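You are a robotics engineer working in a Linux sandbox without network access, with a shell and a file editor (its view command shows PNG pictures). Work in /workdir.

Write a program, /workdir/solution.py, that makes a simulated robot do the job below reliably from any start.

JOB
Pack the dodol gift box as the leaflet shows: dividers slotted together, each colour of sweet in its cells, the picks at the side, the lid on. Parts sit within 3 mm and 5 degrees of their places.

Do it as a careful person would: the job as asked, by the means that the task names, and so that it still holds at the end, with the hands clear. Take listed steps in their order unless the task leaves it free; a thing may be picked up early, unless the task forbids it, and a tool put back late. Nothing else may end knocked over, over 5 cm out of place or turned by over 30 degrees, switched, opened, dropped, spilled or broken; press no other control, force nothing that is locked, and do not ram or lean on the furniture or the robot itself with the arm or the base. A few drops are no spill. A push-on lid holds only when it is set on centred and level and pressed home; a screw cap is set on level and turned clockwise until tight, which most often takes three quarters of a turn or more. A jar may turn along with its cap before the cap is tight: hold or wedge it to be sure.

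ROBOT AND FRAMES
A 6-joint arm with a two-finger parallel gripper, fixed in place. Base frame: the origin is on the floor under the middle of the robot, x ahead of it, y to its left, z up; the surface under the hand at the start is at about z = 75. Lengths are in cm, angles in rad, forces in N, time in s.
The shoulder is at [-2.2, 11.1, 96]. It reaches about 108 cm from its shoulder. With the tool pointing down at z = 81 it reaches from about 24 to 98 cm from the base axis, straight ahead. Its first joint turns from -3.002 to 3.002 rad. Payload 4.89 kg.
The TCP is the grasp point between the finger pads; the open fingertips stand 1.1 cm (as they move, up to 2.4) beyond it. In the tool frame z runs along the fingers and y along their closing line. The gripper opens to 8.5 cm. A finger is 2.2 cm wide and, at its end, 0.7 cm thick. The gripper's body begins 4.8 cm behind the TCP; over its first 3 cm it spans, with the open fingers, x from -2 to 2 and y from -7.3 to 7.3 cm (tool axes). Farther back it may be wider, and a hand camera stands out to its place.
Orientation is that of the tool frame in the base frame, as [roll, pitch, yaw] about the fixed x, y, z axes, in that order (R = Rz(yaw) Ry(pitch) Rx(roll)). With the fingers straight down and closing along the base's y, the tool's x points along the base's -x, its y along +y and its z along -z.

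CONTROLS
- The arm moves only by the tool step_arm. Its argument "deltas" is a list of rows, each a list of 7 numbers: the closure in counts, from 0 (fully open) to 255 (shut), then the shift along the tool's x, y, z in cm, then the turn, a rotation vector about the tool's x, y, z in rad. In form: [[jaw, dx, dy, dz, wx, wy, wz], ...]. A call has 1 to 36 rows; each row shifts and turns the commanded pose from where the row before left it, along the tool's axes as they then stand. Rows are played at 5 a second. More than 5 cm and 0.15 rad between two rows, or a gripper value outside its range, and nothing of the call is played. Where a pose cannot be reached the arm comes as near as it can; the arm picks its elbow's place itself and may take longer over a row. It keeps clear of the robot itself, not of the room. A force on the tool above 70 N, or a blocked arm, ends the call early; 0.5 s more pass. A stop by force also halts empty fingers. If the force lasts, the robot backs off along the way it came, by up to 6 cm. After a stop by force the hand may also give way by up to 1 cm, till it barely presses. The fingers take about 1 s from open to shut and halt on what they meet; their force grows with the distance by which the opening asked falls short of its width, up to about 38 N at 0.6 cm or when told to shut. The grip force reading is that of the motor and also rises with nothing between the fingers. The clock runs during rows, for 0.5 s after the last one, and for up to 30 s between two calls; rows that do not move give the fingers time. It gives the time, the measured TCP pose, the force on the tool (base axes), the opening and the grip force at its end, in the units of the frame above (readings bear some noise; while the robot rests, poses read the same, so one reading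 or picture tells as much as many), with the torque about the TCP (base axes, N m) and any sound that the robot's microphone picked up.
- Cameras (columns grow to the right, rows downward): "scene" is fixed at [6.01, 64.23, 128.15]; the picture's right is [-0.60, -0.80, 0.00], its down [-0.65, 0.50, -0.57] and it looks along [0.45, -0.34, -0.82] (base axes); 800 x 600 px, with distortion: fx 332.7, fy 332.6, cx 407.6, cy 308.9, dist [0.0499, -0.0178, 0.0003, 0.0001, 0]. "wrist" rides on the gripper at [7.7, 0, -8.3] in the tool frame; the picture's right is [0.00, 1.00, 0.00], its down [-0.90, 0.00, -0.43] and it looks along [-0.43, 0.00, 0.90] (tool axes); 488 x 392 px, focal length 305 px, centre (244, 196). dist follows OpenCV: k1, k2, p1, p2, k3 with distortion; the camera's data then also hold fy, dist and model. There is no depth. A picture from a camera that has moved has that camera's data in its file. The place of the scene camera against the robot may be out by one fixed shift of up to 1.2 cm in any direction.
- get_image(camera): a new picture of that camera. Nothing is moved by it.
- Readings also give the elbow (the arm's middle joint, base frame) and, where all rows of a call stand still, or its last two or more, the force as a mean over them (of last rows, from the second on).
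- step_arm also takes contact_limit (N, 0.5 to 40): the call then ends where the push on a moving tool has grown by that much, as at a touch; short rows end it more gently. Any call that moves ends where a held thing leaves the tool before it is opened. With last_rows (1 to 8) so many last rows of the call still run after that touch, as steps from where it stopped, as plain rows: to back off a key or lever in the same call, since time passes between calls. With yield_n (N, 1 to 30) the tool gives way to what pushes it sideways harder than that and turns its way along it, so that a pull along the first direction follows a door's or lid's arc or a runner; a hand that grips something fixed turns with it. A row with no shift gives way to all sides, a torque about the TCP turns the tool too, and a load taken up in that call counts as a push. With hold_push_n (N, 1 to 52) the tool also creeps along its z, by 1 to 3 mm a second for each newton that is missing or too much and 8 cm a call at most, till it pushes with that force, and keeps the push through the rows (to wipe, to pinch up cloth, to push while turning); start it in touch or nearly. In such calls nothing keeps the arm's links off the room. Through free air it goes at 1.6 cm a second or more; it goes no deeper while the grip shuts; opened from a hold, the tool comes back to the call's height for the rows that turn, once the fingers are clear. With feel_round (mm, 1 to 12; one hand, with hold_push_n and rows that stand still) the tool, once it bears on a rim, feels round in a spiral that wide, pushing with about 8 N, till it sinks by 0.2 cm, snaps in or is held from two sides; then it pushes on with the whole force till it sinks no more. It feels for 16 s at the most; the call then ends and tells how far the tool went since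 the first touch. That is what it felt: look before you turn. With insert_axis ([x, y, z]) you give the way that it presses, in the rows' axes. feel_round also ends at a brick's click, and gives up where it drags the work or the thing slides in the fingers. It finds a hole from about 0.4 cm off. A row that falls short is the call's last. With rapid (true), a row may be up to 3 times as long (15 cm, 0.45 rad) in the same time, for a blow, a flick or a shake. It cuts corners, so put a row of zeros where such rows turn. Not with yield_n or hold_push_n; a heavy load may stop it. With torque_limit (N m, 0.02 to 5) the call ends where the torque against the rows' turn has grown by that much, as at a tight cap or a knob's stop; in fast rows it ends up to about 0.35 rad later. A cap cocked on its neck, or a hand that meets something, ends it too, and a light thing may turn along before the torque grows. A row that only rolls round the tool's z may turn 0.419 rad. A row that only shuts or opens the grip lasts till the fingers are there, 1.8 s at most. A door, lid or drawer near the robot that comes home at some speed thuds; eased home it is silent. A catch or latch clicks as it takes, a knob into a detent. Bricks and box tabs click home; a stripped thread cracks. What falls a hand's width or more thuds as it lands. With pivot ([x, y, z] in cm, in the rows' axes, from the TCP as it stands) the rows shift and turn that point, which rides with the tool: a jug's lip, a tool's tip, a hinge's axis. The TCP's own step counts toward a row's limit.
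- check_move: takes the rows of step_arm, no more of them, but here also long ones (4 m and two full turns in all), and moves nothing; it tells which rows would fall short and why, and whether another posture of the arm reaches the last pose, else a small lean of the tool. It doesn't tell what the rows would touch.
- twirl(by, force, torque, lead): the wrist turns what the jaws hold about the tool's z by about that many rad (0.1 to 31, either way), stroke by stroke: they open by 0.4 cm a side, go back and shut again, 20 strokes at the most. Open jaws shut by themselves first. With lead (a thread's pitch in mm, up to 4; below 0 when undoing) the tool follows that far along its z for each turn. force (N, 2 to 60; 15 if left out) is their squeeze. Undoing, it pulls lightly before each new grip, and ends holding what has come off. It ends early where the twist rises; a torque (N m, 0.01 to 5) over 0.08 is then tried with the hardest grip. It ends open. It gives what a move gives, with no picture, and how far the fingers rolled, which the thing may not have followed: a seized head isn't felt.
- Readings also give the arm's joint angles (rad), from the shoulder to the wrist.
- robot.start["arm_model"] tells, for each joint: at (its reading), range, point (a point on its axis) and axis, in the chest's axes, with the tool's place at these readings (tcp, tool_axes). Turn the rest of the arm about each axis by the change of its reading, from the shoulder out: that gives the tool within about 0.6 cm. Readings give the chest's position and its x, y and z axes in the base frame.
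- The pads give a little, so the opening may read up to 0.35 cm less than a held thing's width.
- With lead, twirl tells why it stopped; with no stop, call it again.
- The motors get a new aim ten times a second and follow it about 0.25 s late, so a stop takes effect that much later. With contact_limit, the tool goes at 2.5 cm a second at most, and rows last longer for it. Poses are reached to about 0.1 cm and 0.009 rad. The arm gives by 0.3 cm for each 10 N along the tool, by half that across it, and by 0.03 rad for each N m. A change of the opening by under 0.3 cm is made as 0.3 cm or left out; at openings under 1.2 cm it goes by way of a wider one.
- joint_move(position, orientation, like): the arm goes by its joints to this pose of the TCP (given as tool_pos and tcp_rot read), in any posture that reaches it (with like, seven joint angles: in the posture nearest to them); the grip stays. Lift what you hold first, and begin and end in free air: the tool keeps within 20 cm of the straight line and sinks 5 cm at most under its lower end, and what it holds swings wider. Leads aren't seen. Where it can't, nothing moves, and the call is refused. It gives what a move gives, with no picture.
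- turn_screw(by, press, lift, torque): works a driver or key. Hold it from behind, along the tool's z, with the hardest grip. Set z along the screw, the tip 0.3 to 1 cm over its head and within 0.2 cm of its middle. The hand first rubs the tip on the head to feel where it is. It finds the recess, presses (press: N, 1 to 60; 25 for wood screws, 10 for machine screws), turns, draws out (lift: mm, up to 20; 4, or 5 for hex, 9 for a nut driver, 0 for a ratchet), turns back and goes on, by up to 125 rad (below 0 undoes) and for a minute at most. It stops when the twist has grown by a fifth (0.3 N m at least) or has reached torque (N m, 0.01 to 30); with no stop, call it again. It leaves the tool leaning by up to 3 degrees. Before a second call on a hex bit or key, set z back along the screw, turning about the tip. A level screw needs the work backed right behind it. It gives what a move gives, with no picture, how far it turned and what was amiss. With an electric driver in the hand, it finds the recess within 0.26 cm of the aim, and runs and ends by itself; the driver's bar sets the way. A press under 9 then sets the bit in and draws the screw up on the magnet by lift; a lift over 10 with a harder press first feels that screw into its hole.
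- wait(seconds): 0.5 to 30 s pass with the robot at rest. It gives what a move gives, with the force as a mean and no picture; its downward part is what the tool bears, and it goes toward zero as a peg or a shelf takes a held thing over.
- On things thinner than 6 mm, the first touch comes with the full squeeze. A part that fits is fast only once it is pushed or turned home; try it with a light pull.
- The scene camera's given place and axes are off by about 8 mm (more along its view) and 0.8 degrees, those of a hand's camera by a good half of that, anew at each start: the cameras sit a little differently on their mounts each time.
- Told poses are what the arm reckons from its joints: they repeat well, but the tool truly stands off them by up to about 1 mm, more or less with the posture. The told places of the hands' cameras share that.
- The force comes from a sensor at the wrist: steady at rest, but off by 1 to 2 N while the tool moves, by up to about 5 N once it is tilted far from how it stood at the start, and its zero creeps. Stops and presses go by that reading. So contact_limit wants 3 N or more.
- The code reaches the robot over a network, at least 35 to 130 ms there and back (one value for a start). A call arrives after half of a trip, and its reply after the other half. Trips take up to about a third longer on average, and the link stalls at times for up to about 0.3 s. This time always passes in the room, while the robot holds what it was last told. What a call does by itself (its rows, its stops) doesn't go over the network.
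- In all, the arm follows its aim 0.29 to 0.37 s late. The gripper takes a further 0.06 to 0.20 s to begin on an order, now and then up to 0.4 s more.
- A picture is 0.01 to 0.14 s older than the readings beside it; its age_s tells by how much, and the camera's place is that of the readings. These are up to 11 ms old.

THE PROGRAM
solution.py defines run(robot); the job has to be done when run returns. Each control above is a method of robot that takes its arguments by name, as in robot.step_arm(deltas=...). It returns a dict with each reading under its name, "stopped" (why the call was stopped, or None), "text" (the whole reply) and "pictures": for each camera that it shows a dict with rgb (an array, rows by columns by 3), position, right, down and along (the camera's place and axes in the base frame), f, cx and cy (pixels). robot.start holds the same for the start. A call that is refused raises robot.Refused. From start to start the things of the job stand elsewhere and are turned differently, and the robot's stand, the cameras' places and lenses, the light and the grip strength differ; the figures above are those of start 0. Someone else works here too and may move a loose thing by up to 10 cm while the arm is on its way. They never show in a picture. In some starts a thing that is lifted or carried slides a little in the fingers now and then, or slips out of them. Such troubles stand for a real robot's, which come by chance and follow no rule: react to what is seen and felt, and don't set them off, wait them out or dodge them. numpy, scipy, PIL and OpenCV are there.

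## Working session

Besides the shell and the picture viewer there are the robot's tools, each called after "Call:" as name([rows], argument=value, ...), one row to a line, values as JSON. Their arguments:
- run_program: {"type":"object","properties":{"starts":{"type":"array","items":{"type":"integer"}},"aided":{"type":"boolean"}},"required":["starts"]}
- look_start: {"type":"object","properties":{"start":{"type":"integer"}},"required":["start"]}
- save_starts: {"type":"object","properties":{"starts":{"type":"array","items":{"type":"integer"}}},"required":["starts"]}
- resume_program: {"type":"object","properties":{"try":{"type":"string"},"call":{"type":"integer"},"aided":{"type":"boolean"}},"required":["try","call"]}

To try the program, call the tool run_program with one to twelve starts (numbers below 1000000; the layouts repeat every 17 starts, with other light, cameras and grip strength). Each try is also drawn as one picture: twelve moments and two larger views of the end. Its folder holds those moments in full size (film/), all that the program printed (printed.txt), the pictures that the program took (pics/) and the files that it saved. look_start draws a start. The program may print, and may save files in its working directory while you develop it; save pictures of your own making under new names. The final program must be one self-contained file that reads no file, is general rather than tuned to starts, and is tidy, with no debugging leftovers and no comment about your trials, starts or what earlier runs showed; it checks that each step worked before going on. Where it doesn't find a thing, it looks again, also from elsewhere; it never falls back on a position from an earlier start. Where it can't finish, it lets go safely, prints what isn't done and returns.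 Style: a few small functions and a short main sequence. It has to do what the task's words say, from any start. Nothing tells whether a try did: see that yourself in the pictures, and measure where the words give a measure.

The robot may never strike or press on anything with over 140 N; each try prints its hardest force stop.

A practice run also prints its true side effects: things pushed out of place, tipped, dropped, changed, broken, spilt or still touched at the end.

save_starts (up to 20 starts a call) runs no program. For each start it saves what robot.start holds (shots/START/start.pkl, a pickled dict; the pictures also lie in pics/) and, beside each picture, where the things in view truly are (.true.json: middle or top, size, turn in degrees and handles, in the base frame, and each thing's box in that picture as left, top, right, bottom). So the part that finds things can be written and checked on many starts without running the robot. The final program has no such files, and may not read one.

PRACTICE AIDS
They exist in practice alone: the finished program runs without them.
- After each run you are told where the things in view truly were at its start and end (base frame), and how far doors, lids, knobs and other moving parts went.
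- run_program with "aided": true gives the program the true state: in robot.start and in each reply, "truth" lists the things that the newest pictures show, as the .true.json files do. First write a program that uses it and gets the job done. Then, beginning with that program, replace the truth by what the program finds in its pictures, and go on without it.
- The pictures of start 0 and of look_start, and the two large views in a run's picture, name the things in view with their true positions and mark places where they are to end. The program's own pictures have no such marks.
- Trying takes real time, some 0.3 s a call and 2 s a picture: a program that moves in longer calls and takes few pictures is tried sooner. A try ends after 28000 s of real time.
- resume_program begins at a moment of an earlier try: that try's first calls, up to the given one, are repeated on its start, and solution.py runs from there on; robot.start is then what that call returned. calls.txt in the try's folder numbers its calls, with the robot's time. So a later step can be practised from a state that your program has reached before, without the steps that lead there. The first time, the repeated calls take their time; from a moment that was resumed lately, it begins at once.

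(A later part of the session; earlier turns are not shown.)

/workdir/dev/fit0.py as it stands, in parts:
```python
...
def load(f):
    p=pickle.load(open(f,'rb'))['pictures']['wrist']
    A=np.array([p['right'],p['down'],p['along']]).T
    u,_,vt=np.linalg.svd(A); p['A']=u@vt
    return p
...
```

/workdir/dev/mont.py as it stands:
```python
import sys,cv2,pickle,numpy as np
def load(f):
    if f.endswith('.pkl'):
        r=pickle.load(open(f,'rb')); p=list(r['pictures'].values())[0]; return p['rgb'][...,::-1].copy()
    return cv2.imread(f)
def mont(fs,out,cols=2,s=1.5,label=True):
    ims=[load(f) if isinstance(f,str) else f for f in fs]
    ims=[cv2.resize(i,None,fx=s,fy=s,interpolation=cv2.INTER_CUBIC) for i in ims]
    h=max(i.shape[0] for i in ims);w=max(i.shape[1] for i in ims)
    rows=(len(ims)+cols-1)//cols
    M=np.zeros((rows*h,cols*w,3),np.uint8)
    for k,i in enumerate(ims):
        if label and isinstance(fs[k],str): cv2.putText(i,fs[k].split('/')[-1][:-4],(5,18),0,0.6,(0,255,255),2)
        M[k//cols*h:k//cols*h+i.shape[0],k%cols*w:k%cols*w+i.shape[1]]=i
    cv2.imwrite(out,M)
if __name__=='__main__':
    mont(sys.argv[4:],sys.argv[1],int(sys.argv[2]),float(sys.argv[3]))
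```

```bash
cd /workdir/runs/007_start0; cut -c1-170 printed.txt | sed 's/rot err//; s/the force on the tool changed.*//' | head -82; python3 - <<'E'
import pickle,glob,os
for f in sorted(glob.glob('pics/*wrist.true.json')):
    pass
import json
last=None
for n in ['dpre0','dout3','spre_brown2','spre_green2','spre_purple2','sout_purple2','ppre','pheld']:
    r=pickle.load(open(n+'.pkl','rb')); print(n,[t['centre'] for t in r['truth'] if 'packet' in t['name']])
E
```

```text
settle 0 [0.02 0.01 0.03] [ 0.   4.6 -5.2] [0. 0. 0.]
grip 255 0.29 32.2 [0.1, -0.5, -0.1] [46.48 43.6  79.05]
[46.48 43.6  79.05]
settle 1 [ 0.014  0.003 -0.01 ] [-0.1  1.6  2.3] [ 0.02  0.02 -0.01]
go [64.11 12.37 80.96] -> [64.09 12.33 81.03]  [-0.0001  0.0016  0.0021] F [-0.1, -0.9, 0.4] gap 0.29 33.0 None t 14.6
settle 4 [-0.036  0.01   0.01 ] [-0.1  1.6  1.3] [0.03 0.05 0.01]
go [64.08 12.39 78.48] -> [63.99 12.35 78.66]  [-0.0001  0.0016  0.0027] F [-0.5, 0.1, -0.7] gap 0.29 32.9 stopped in row 17: 
bottom at 0.38999999999999657 [-0.04, -0.05, -0.02]
grip 215 1.28 0.1 [0.4, 0.2, -0.2] [63.99 12.35 78.66]
settle 0 [-0.01 -0.02 -0.01] [-3.   1.6  3.8] [0.03 0.05 0.01]
grip 255 0.29 32.2 [0.4, -0.8, -0.3] [50.51 43.62 79.06]
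[50.51 43.62 79.06]
settle 8 [-0.049 -0.001 -0.02 ] [ 1.8  3.7 -2.7] [ 0.09  0.02 -0.02]
go [58.45 12.03 80.95] -> [58.37 12.02 80.95]  [ 0.0018  0.0037 -0.0043] F [0.0, -1.5, -0.5] gap 0.29 32.7 None t 47.6
settle 24 [ 0.005 -0.058  0.05 ] [ 1.8  3.7 -2.7] [ 0.06  0.05 -0.02]
go [58.46 12.06 78.45] -> [58.4  12.01 80.11]  [ 0.0018  0.0037 -0.0043] F [0.1, -0.9, 0.2] gap 0.29 32.5 stopped in row 8: 
bottom at 1.8399999999999994 [0.12, 0.0, 0.0]
grip 215 1.28 0.0 [0.0, -0.9, 0.0] [58.4  12.01 80.12]
settle 0 [0.01 0.03 0.  ] [-2.  -0.4 -0.2] [ 0.06  0.05 -0.02]
grip 255 0.29 32.5 [0.0, -0.7, -0.5] [54.48 43.6  79.06]
[54.48 43.6  79.06]
settle 24 [-0.093 -0.068 -0.02 ] [ 1.7 -1.9 -2.9] [ 0.12  0.06 -0.11]
go [61.54  9.4  80.86] -> [61.42  9.33 82.13]  [ 0.0017 -0.0019 -0.0046] F [0.3, -0.5, -0.5] gap 0.29 32.8 stopped in row 4: 
settle 11 [-0.026 -0.004 -0.01 ] [ 1.7 -1.9 -2.9] [ 0.13  0.11 -0.02]
go [61.52  9.37 78.45] -> [61.44  9.29 80.17]  [ 0.0017 -0.0019 -0.0046] F [0.2, -0.3, -0.1] gap 0.29 32.5 stopped in row 7: 
bottom at 1.9000000000000017 [0.05, 0.04, -0.01]
grip 215 1.28 0.1 [0.6, -0.2, -0.6] [61.44  9.29 80.16]
settle 0 [ 0.02 -0.02  0.12] [-3.  -1.6 -3.2] [ 0.13  0.11 -0.02]
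grip 255 0.29 33.0 [-1.3, -1.3, 2.9] [58.51 43.61 79.04]
[58.51 43.61 79.04]
settle 5 [ 0.041 -0.001 -0.08 ] [-1.6 -0.1 -2.9] [0.14 0.1  0.05]
go [61.24 15.11 81.02] -> [61.04 15.02 81.03]  [-0.0016 -0.0001 -0.0046] F [0.3, -0.4, 0.0] gap 0.29 33.2 None t 149.2
settle 24 [-0.037 -0.045 -0.06 ] [-1.6 -0.1 -2.9] [ 0.14  0.12 -0.02]
go [61.22 15.15 78.45] -> [61.13 15.04 80.12]  [-0.0011 -0.0091 -0.0006] F [0.0, 0.0, -0.2] gap 0.29 32.5 stopped in row 9: 
bottom at 1.8500000000000045 [0.02, 0.02, -0.01]
grip 215 1.28 0.0 [0.1, -0.1, -0.5] [61.14 15.05 80.12]
grip 152 3.81 14.3 [0.0, -0.5, 0.1] [73.51 51.86 79.15]
settle 0 [ 0.016 -0.024  0.01 ] [-0.7  4.6  1.3] [ 0.14  0.12 -0.02]
go [66.74 18.31 79.16] -> [66.57 18.19 79.13]  [-0.0007  0.0046  0.0013] F [-0.3, 0.0, 0.0] gap 3.81 14.1 None t 193.6
grip 139 3.84 0.2 [-0.3, -0.3, -0.3] [66.56 18.2  79.12]
brown -1 1 tip 1.1 [66.6  18.19 75.  ] [66.6, 18.1, 76.9] -0.3499999999999943 0 box [61.4, 11.1, 77.0] -87.0
grip 152 3.78 13.4 [0.4, -0.1, -0.3] [63.9  52.05 78.8 ]
settle 2 [-0.053 -0.001  0.01 ] [-0.5 -2.   2.1] [ 0.17  0.07 -0.01]
go [61.41 12.18 79.17] -> [61.26 12.11 79.16]  [-0.0006 -0.     -0.0014] F [0.2, 0.0, -0.8] gap 3.78 13.2 None t 212.1
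grip 139 3.84 0.1 [0.9, -0.2, -1.3] [61.26 12.11 79.17]
brown 0 0 tip 0.8 [61.23 12.15 75.  ] [61.4, 12.0, 76.9] 3.6500000000000057 0 box [61.4, 10.9, 77.0] -86.0
grip 152 3.81 16.9 [0.3, -0.8, 0.5] [51.43 -9.8  78.67]
settle 0 [ 0.037 -0.017  0.   ] [-1.4 -3.1  1.1] [ 0.17  0.07 -0.01]
go [56.02  6.18 79.17] -> [55.87  6.15 79.15]  [-0.0015 -0.0011  0.0011] F [-0.2, 0.3, -0.7] gap 3.81 17.0 None t 227.0
grip 139 4.0 0.1 [-0.1, 0.4, -0.6] [55.87  6.15 79.15]
brown 1 -1 tip 0.6 [55.86  6.11 75.  ] [56.1, 6.2, 76.9] -0.3499999999999943 0 box [61.4, 10.9, 77.0] -87.0
grip 152 3.78 13.2 [0.4, -0.2, -0.5] [71.88 39.27 79.06]
settle 0 [-0.036 -0.024  0.11 ] [ 1.6  0.1 -2.9] [ 0.17  0.07 -0.01]
go [67.1  12.56 79.17] -> [66.98 12.44 79.08]  [ 0.0016  0.0001 -0.0029] F [0.3, -0.3, -0.6] gap 3.78 13.1 stopped in row 9: 
grip 139 3.84 0.0 [0.6, -0.2, -0.3] [66.98 12.44 79.07]
green 0 1 tip 1.1 [66.93 12.48 75.  ] [67.1, 12.5, 76.9] -3.3500000000000227 0 box [61.4, 10.9, 77.0] -87.0
grip 152 3.78 13.2 [-0.1, -0.5, -0.3] [66.07 45.26 78.89]
settle 0 [ 0.039  0.03  -0.03 ] [ 1.5  2.1 -2.9] [ 0.17  0.07 -0.01]
go [61.73  6.52 79.17] -> [61.59  6.44 79.2 ]  [ 0.0015  0.0021 -0.0029] F [0.3, -0.5, 0.1] gap 3.78 12.7 None t 260.8
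grip 139 3.84 0.1 [0.2, -0.6, -0.2] [61.59  6.44 79.17]
green 1 0 tip 0.8 [61.56  6.44 75.  ] [61.5, 6.5, 76.9] 3.6500000000000057 0 box [61.4, 10.9, 77.0] -87.0
grip 152 3.78 13.6 [0.3, -0.5, -0.3] [ 39.22 -18.39  77.92]
settle 0 [ 0.013 -0.014 -0.03 ] [-2.4 -2.7 -6.3] [ 0.17  0.07 -0.01]
go [55.36 17.59 79.17] -> [55.21 17.51 79.12]  [-0.0024 -0.0027 -0.0063] F [0.7, 0.2, -0.9] gap 3.78 13.2 None t 276.9
grip 139 3.87 0.1 [0.2, 0.0, -0.2] [55.22 17.52 79.17]
green -1 -1 tip 0.6 [55.19 17.52 75.  ] [55.4, 17.7, 76.9] -3.3500000000000227 0 box [61.1, 11.0, 77.0] -87.0
grip 152 3.81 15.7 [0.3, 0.3, 0.6] [70.06 26.16 78.35]
settle 0 [0.026 0.005 0.02 ] [-1.7  1.9 -2.9] [ 0.17  0.07 -0.01]
go [67.44  6.85 79.17] -> [67.29  6.76 79.19]  [-0.0017  0.0019 -0.0029] F [0.2, -0.1, -0.9] gap 3.81 15.7 None t 291.4
grip 139 3.87 0.1 [0.5, 0.2, -0.9] [67.29  6.76 79.16]
purple 1 1 tip 1.1 [67.27  6.78 75.  ] [67.5, 6.7, 76.9] -0.3499999999999943 0 box [61.1, 10.9, 77.0] -87.0
grip 152 3.81 16.8 [-0.3, -0.8, 1.7] [63.88 35.01 78.84]
settle 0 [-0.038  0.011  0.08 ] [-2.1  1.5 -6.7] [ 0.17  0.07 -0.01]
go [61.06 17.93 79.17] -> [60.93 17.86 79.1 ]  [-0.002  -0.0007 -0.0067] F [0.1, -0.2, 1.6] gap 3.81 16.9 None t 308.7
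grip 139 3.87 0.2 [1.3, -0.2, 1.0] [60.9  17.86 79.08]
purple -1 0 tip 0.8 [60.89 17.85 75.  ] [60.9, 17.9, 76.9] -0.3499999999999943 0 box [61.2, 10.9, 77.0] -87.0
grip 152 3.78 16.8 [0.5, -0.1, 0.2] [ 46.23 -28.5   78.66]
settle 0 [ 0.034 -0.032  0.07 ] [-1.7  1.9 -0.9] [ 0.17  0.07 -0.01]
go [55.69 11.89 79.17] -> [55.47 11.78 79.1 ]  [-0.0017  0.0019 -0.0009] F [0.6, 0.4, -0.6] gap 3.78 16.5 None t 327.4
grip 139 3.87 0.0 [0.6, -0.2, -0.1] [55.47 11.78 79.09]
purple 0 -1 tip 0.6 [55.52 11.81 75.  ] [55.7, 11.8, 76.9] -2.3500000000000227 0 box [61.2, 10.8, 77.0] -87.0
grip 220 1.15 0.0 [0.0, 0.0, -1.2] [37.04 -1.91 78.94]
dpre0 [[37.3, -1.8, 75.8]]
dout3 [[37.3, -1.8, 75.8]]
spre_brown2 [[37.3, -1.8, 75.8]]
spre_green2 [[37.3, -1.8, 75.8]]
spre_purple2 [[37.3, -1.8, 75.8]]
sout_purple2 [[37.3, -1.8, 75.8]]
ppre [[37.3, -1.8, 75.8]]
pheld [[40.0, 4.9, 75.8]]
```

View /workdir/runs/007_start0/film.png

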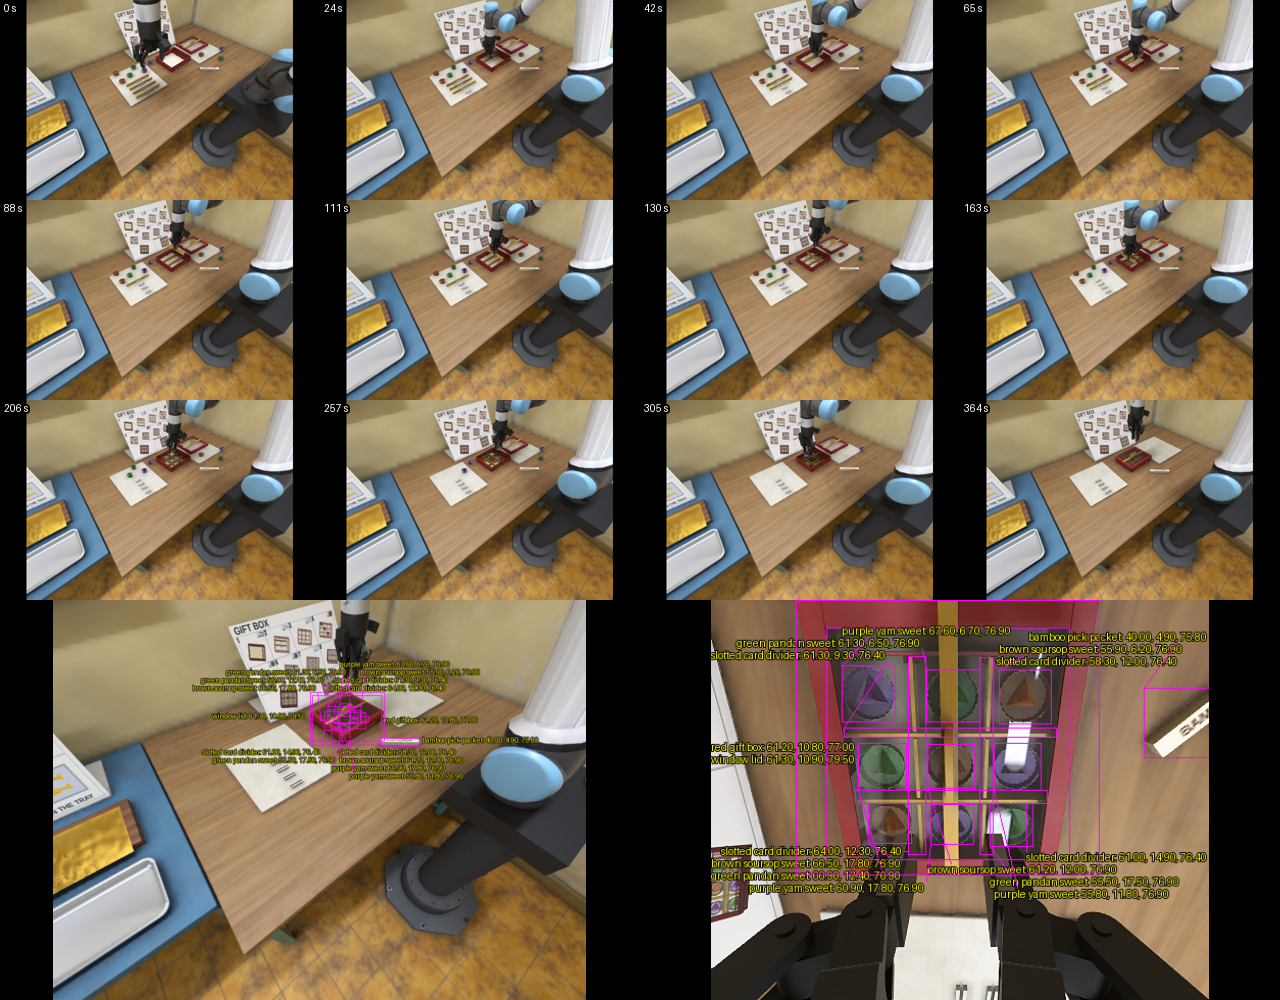

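```bash
cd /workdir
cd runs/007_start0; python3 /workdir/dev/mont.py /workdir/v.png 4 1 dpre0.pkl dhi0.pkl dmid0.pkl dlo1.pkl dhi2.pkl dlo3.pkl dout3.pkl spre_brown0.pkl sheld_brown0.pkl slo_brown1.pkl slo_purple2.pkl sout_purple2.pkl lpre.pkl lheld.pkl lhi.pkl llo.pkl
```

```text
(no output)
```

View /workdir/v.png

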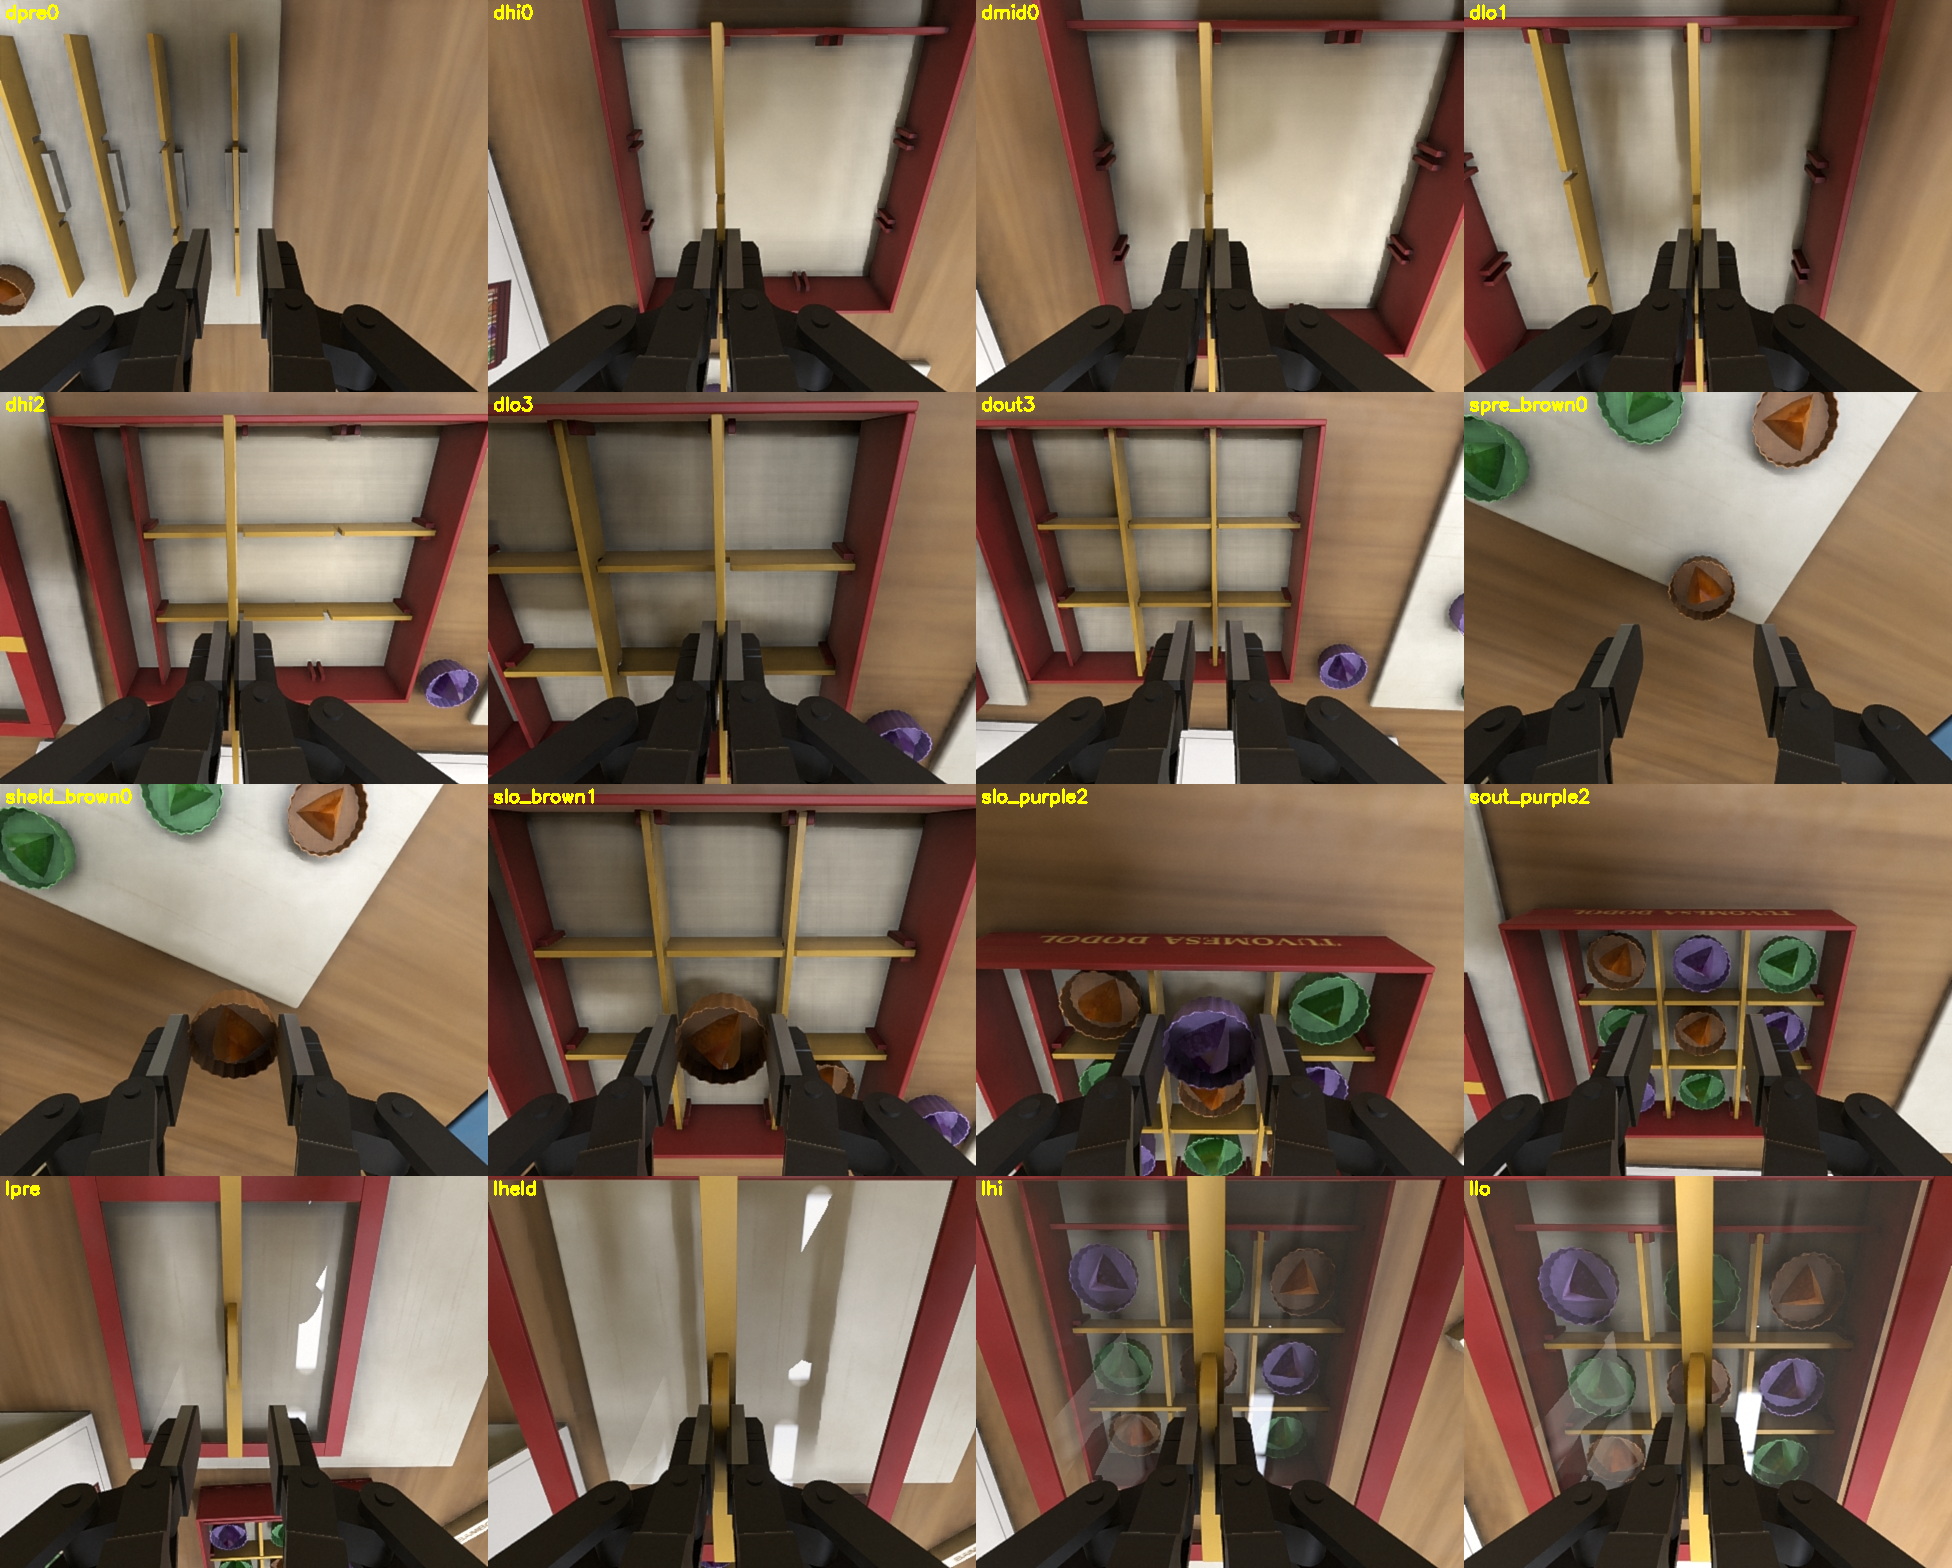

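```bash
cd /workdir; echo ------; cat dev/base.py; echo ------; cat dev/x5.py; echo -----; cat dev/fit0.py; echo -----; cat dev/cal1.py
```

```text
------
import numpy as np, cv2, pickle
from scipy.spatial.transform import Rotation as Rot

def down(yaw, lean=0.0):
    R0 = np.diag([-1.0, 1.0, -1.0])
    return Rot.from_euler('z', yaw).as_matrix() @ Rot.from_euler('y', -lean).as_matrix() @ R0

class Arm:
    def __init__(s, robot):
        s.r = robot; s.jaw = 0; s.take(robot.start); s.cp=s.p.copy(); s.cR=s.R.copy(); s.log=[]; s.quiet=False
    def take(s, rep):
        s.rep = rep
        s.p = np.array(rep['tool_pos'], float)
        s.R = Rot.from_euler('xyz', rep['tcp_rot']).as_matrix()
        return rep
    def rows(s, p0, R0, p, R, step, turn=0.14):
        w = Rot.from_matrix(R0.T @ R).as_rotvec()
        n = max(1, int(np.ceil(max(np.linalg.norm(p - p0) / step, np.linalg.norm(w) / turn))))
        out = []
        for i in range(n):
            Ri = R0 @ Rot.from_rotvec(w * i / n).as_matrix()
            out.append([s.jaw, *(Ri.T @ (p - p0) / n), *(w / n)])
        return [[float(v) for v in r] for r in out]
    def go(s, p, R=None, step=4.0, hold=0, **kw):
        p = np.array(p, float); R = s.cR if R is None else R
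        rows = s.rows(s.cp, s.cR, p, R, step) + [[s.jaw,0,0,0,0,0,0]]*hold
        for k in range(0, len(rows), 36):
            rep = s.take(s.r.step_arm(deltas=rows[k:k + 36], **kw))
            if rep['stopped']: break
        if rep['stopped']:
            d=(p-s.cp)/np.linalg.norm(p-s.cp); s.cp=s.cp+d*((s.p-s.cp)@d)
        else: s.cp, s.cR = p, R
        s.log.append((s.cp.copy(), s.cR.copy(), s.p.copy(), s.R.copy(), rep['joint angles'], hold))
        if not s.quiet: print('go', np.round(p,2), '->', s.p, 'rot err', np.round(Rot.from_matrix(s.R@R.T).as_rotvec(),4), 'F', rep['force'], 'gap', rep['finger_gap'], rep['grasp_force'], rep['stopped'], 't', rep['time'])
        return rep
    def grip(s, jaw, n=1):
        s.jaw = jaw
        rep = s.take(s.r.step_arm(deltas=[[jaw,0,0,0,0,0,0]]*n))
        print('grip', jaw, rep['finger_gap'], rep['grasp_force'], rep['force'], s.p)
        return rep
    def pic(s, name, cam='wrist'):
        rep = s.r.get_image(camera=cam)
        pickle.dump(rep, open(f'{name}.pkl', 'wb'))
        return rep
    def cam_at(s, target, dist, yaw, lean):
        R = down(yaw, lean)
        along = R @ np.array([-0.43, 0, 0.903])
        c = np.array(target) - dist * along
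        return c - R @ np.array([7.7, 0, -8.3]), R
------
Z=np.array([0,0,1.])
def settle(a,p,R,tol=(0.05,0.03),arm=8.1):
    rng=np.random.default_rng(1)
    q=a.quiet;a.quiet=True
    a.go(p+a.bias,R)
    for k in range(25):
        e=R.T@(a.p-p); w=Rot.from_matrix(a.R@R.T).as_rotvec()
        if abs(e[0])<tol[0] and abs(e[1])+arm*abs(w[2])<tol[1]: break
        a.bias=a.bias-0.3*(a.p-p)
        d=rng.normal(size=2);d*=0.04/np.linalg.norm(d)
        a.go(p+a.bias+[*d,0],Rot.from_euler('z',-0.6*w[2]).as_matrix()@R)
    print('settle',k,np.round(e,3),np.round(w*1000,1),np.round(a.bias,2)); a.quiet=q
def run(robot):
    a = Arm(robot); a.quiet=True; a.bias=np.zeros(3)
    T=robot.start['truth']
    by=np.radians(-86.65); X=np.array([np.cos(by),np.sin(by),0]); Y=np.array([-np.sin(by),np.cos(by),0])
    o=np.array([61.30,10.90,75]); g=o-1.25*X
    def best(yaws): return min([(y+np.pi)%(2*np.pi)-np.pi for y in yaws],key=lambda y:abs(y-0.3))
    for k,(x,t,ang) in enumerate(((46.5,g+2.85*Y,by),(50.5,g-2.85*Y,by),(54.5,g+2.85*X,by+np.pi/2),(58.5,g-2.85*X,by+np.pi/2))):
        R=down(np.pi/2); a.jaw=195
        a.go([x,43.62,86],R); a.pic(f'dpre{k}')
        settle(a,np.array([x,43.62,75.8+0.85+2.42]),R,(0.04,0.08)); a.grip(255); print(a.p)
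        a.go([x,43.62,86],R); a.pic(f'dheld{k}')
        R=down(best([ang,ang+np.pi])); h=0.85+2.42
        a.go(t+11*Z,R); a.pic(f'dhi{k}')
        settle(a,t+(4.3+h)*Z,R); a.pic(f'dmid{k}')
        a.quiet=False
        a.go(a.cp-1.6*Z,step=0.2,contact_limit=3)
        settle(a,t+(2.7+h)*Z,R); a.pic(f'dlo{k}')
        a.go(a.cp-2.5*Z,step=0.15,contact_limit=4); print('bottom at',a.p[2]-75-h,a.rep['wrist_torque'])
        a.pic(f'din{k}'); a.grip(215); a.quiet=True
        a.go(a.cp+8*Z); a.pic(f'dout{k}')
    cells={'brown':[(-1,1),(0,0),(1,-1)],'green':[(0,1),(1,0),(-1,-1)],'purple':[(1,1),(-1,0),(0,-1)]}
    for name,cs in cells.items():
        for k,(s,(i,j)) in enumerate(zip([t for t in T if name in t['name']],cs)):
            ang=by+(np.pi/2 if i>=0 else 0 if j==0 else np.pi/4*j)
            py=best([ang,ang+np.pi]); sy=np.radians(s['yaw'])
            gy=best([py-by+sy+m*2*np.pi/3 for m in range(3)])
            p=np.array([s['centre'][0],s['centre'][1]-0.08,75.8 if s['centre'][2]>77 else 75]); tip=(1.1,0.8,0.6)[k]
            a.jaw=115; a.go(p+9*Z,down(gy)); a.pic(f'spre_{name}{k}')
            a.go(p+(tip+2.28)*Z); a.grip(152); a.go(p+10*Z); a.pic(f'sheld_{name}{k}')
            t=g+5.715*(i*X+j*Y)
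            a.go(t+11*Z,down(py))
            settle(a,t+(4.3+2.28)*Z,down(py),(0.06,0.05),0); a.pic(f'slo_{name}{k}')
            a.quiet=False; a.go(a.cp-(4.3-1.9)*Z,step=0.3,contact_limit=3); a.grip(139); a.quiet=True
            a.go(a.cp+8*Z); r=a.pic(f'sout_{name}{k}')
            b=[t for t in r['truth'] if 'gift' in t['name']][0]
            m=min([t for t in r['truth'] if name in t['name']],key=lambda q:np.linalg.norm(np.array(q['centre'])[:2]-t[:2]))
            print(name,i,j,'tip',tip,np.round(t,2),m['centre'],(m['yaw']-np.degrees(by)+60)%120-60,m['tilt'],'box',b['centre'],b['yaw'])
    pk=[t for t in T if 'packet' in t['name']][0]; py=np.radians(pk['yaw'])
    p=np.array([*pk['centre'][:2],75])-[0,0.08,0]; a.jaw=170
    a.go(p+10*Z,down(best([py,py+np.pi]))); a.pic('ppre'); a.go(p+(1.0+2.42)*Z); a.grip(220); a.go(p+11*Z); a.pic('pheld')
    R=down(best([by+np.pi/2,by-np.pi/2])); t=o+8.575*X
    a.go(t+11*Z,R); settle(a,t+(4.1+2.42)*Z,R,(0.06,0.08)); a.pic('plo'); a.grip(195); a.go(t+11*Z); r=a.pic('pout'); print(t,[t for t in r['truth'] if 'packet' in t['name']])
    p=np.array([66.7,-15.08,75.8]); a.jaw=170; R=down(np.pi/2)
    a.go(p+14*Z,R); a.pic('lpre'); a.go(p+(2.6+2.42)*Z); a.grip(255); a.go(p+12*Z); a.pic('lheld')
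    R=down(best([by,by+np.pi])); a.go(o+12*Z,R); a.pic('lhi'); settle(a,o+(4.3+2.6+2.42)*Z,R,(0.05,0.06)); a.pic('llo')
    a.quiet=False
    a.go(a.cp-3*Z,step=0.15,contact_limit=4); print('lid bottom',a.p[2]-75-2.6-2.42)
    a.go(a.cp-1*Z,step=0.1,contact_limit=15); print('lid bottom',a.p[2]-75-2.6-2.42, a.rep['text']); a.pic('lin'); a.grip(170); a.go(o+18*Z); r=a.pic('lout')
    print([t for t in r['truth'] if 'lid' in t['name']])
-----
import pickle,numpy as np,cv2
from scipy.spatial.transform import Rotation as Rot
from scipy.optimize import least_squares
from scipy.ndimage import map_coordinates
def load(f):
    p=pickle.load(open(f,'rb'))['pictures']['wrist']
    A=np.array([p['right'],p['down'],p['along']]).T
    u,_,vt=np.linalg.svd(A); p['A']=u@vt
    return p
def cam(p,c):
    return p['position']+p['A']@c[:3], p['A']@Rot.from_rotvec(c[3:6]).as_matrix()
def proj(p,c,X):
    o,A=cam(p,c); Y=(X-o)@A
    return np.stack([p['cx']+p['f']*Y[:,0]/Y[:,2],p['cy']+p['f']*Y[:,1]/Y[:,2]],1)
def fingers(uv):
    u=np.abs(uv[:,0]-237);v=uv[:,1]
    return ((v>240)&(u>98))|(uv[:,0]<4)|(uv[:,0]>483)|(v<4)|(v>387)
def find(G,uv,n,r):
    s=np.arange(-r-2,r+2.01,0.25);t=np.stack([-n[:,1],n[:,0]],1)
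    P=uv[:,None,None]+s[None,:,None,None]*n[:,None,None]+np.array([-1.5,0,1.5])[None,None,:,None]*t[:,None,None]
    I=map_coordinates(G,[P[...,1],P[...,0]],order=1,mode='nearest').mean(2)
    D=I[:,8:]-I[:,:-8]; sd=s[4:-4]
    k=np.clip(D.argmax(1),1,len(sd)-2);i=np.arange(len(k))
    W=np.clip(D-0.5*D[i,k][:,None],0,None)*(np.abs(sd[None]-sd[k][:,None])<=2)
    return (W*sd).sum(1)/(W.sum(1)+1e-9),D[i,k]
-----
import sys; sys.path.insert(0,'dev')
from fit0 import *
ps=[load(f'runs/004_start0/{n}.pkl') for n in [f'cal{k}' for k in range(7)]+['rib0','rib1','rib2','rib3','rib4']]+[load(f'runs/003_start0/{n}.pkl') for n in ('box_top','box_obl','box_obl2')]
# params: cam6, x,y,yaw, ztop, hx,hy, floor z, ix0, ix1, iy, chan x
names='x y yaw ztop hx hy zf ix0 ix1 iy'.split()
x=np.array([0.41,0.18,0,-.0045,.0032,0, 61.3,10.9,np.radians(-86.65),79,9.95,8.7,75.3,-9.7,7.2,8.45])
def model(x):
    cx,cy,yaw,zt,hx,hy,zf,ix0,ix1,iy=x[6:]
    t=np.linspace(-0.93,0.93,30);o=np.ones_like(t)
    P=[];N=[];K=[]
    for s in (1,-1):
        P+=[np.stack([s*hx*o,t*8.7,zt*o],1),np.stack([t*9.95,s*hy*o,zt*o],1)];N+=[np.outer(o,[s,0,0]),np.outer(o,[0,s,0])];K+=[0*o,0*o]
        P+=[np.stack([-1.25+t*8.4,s*iy*o,zf*o],1)];N+=[np.outer(o,[0,-s,0])];K+=[o]
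    P+=[np.stack([ix0*o,t*8.4,zf*o],1),np.stack([ix1*o,t*8.4,zf*o],1)];N+=[np.outer(o,[1,0,0]),np.outer(o,[-1,0,0])];K+=[o,o]
    R=Rot.from_euler('z',yaw).as_matrix()
    return np.vstack(P)@R.T+[cx,cy,0],np.vstack(N)@R.T,np.concatenate(K)
for r in (3,2,2):
    P,N,K=model(x);obs=[]
    for p in ps:
        o,A=cam(p,x[:6]);side=((o-P)*N).sum(1)
        uv=proj(p,x[:6],P);T=np.cross(N,[0,0,1]);t=proj(p,x[:6],P+0.1*T)-uv;t/=np.linalg.norm(t,axis=1)[:,None]
        n=np.stack([-t[:,1],t[:,0]],1);n*=np.sign(((proj(p,x[:6],P+0.1*N)-uv)*n).sum(1))[:,None]
        ok=np.where(K==0,side<-1,side>1.5)&~fingers(uv)&(((P-o)@A[:,2])>3)
        d,st=find(p['rgb'].astype(float)@[-1,2,-1],uv,n,r);ok&=st>15
        obs.append((ok,(uv+d[:,None]*n)[ok],n[ok]))
    def res(x):
        P,_,_=model(x)
        return np.concatenate([((proj(p,x[:6],P[ok])-m)*n).sum(1) for p,(ok,m,n) in zip(ps,obs)])
    s=least_squares(res,x,loss='cauchy',f_scale=max(0.3,r/6));x=s.x
    print(r,len(s.fun),np.median(abs(s.fun)),np.round(x[:3],3),np.round(x[3:6],4),dict(zip(names,np.round(x[6:],3).tolist())),np.degrees(x[8]))
np.save('dev/cal0.npy',x)
k=0
for p,(ok,m,n) in zip(ps,obs):
    f=s.fun[k:k+ok.sum()];k+=ok.sum();print(ok.sum(),np.round(np.median(abs(f)),2),end='; ')
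from mont import mont
ims=[]
for i in (3,5,8,11):
    p=ps[i];im=cv2.resize(p['rgb'][...,::-1],None,fx=2,fy=2,interpolation=cv2.INTER_CUBIC)
    P,N,K=model(x)
    for u,k in zip(proj(p,x[:6],P)[obs[i][0]],K[obs[i][0]]): cv2.circle(im,tuple(np.round(u*2+.5).astype(int).tolist()),1,(0,255,0) if k else (255,255,0),-1)
    ims.append(im[:620])
mont(ims,'v.png',2,1)
```

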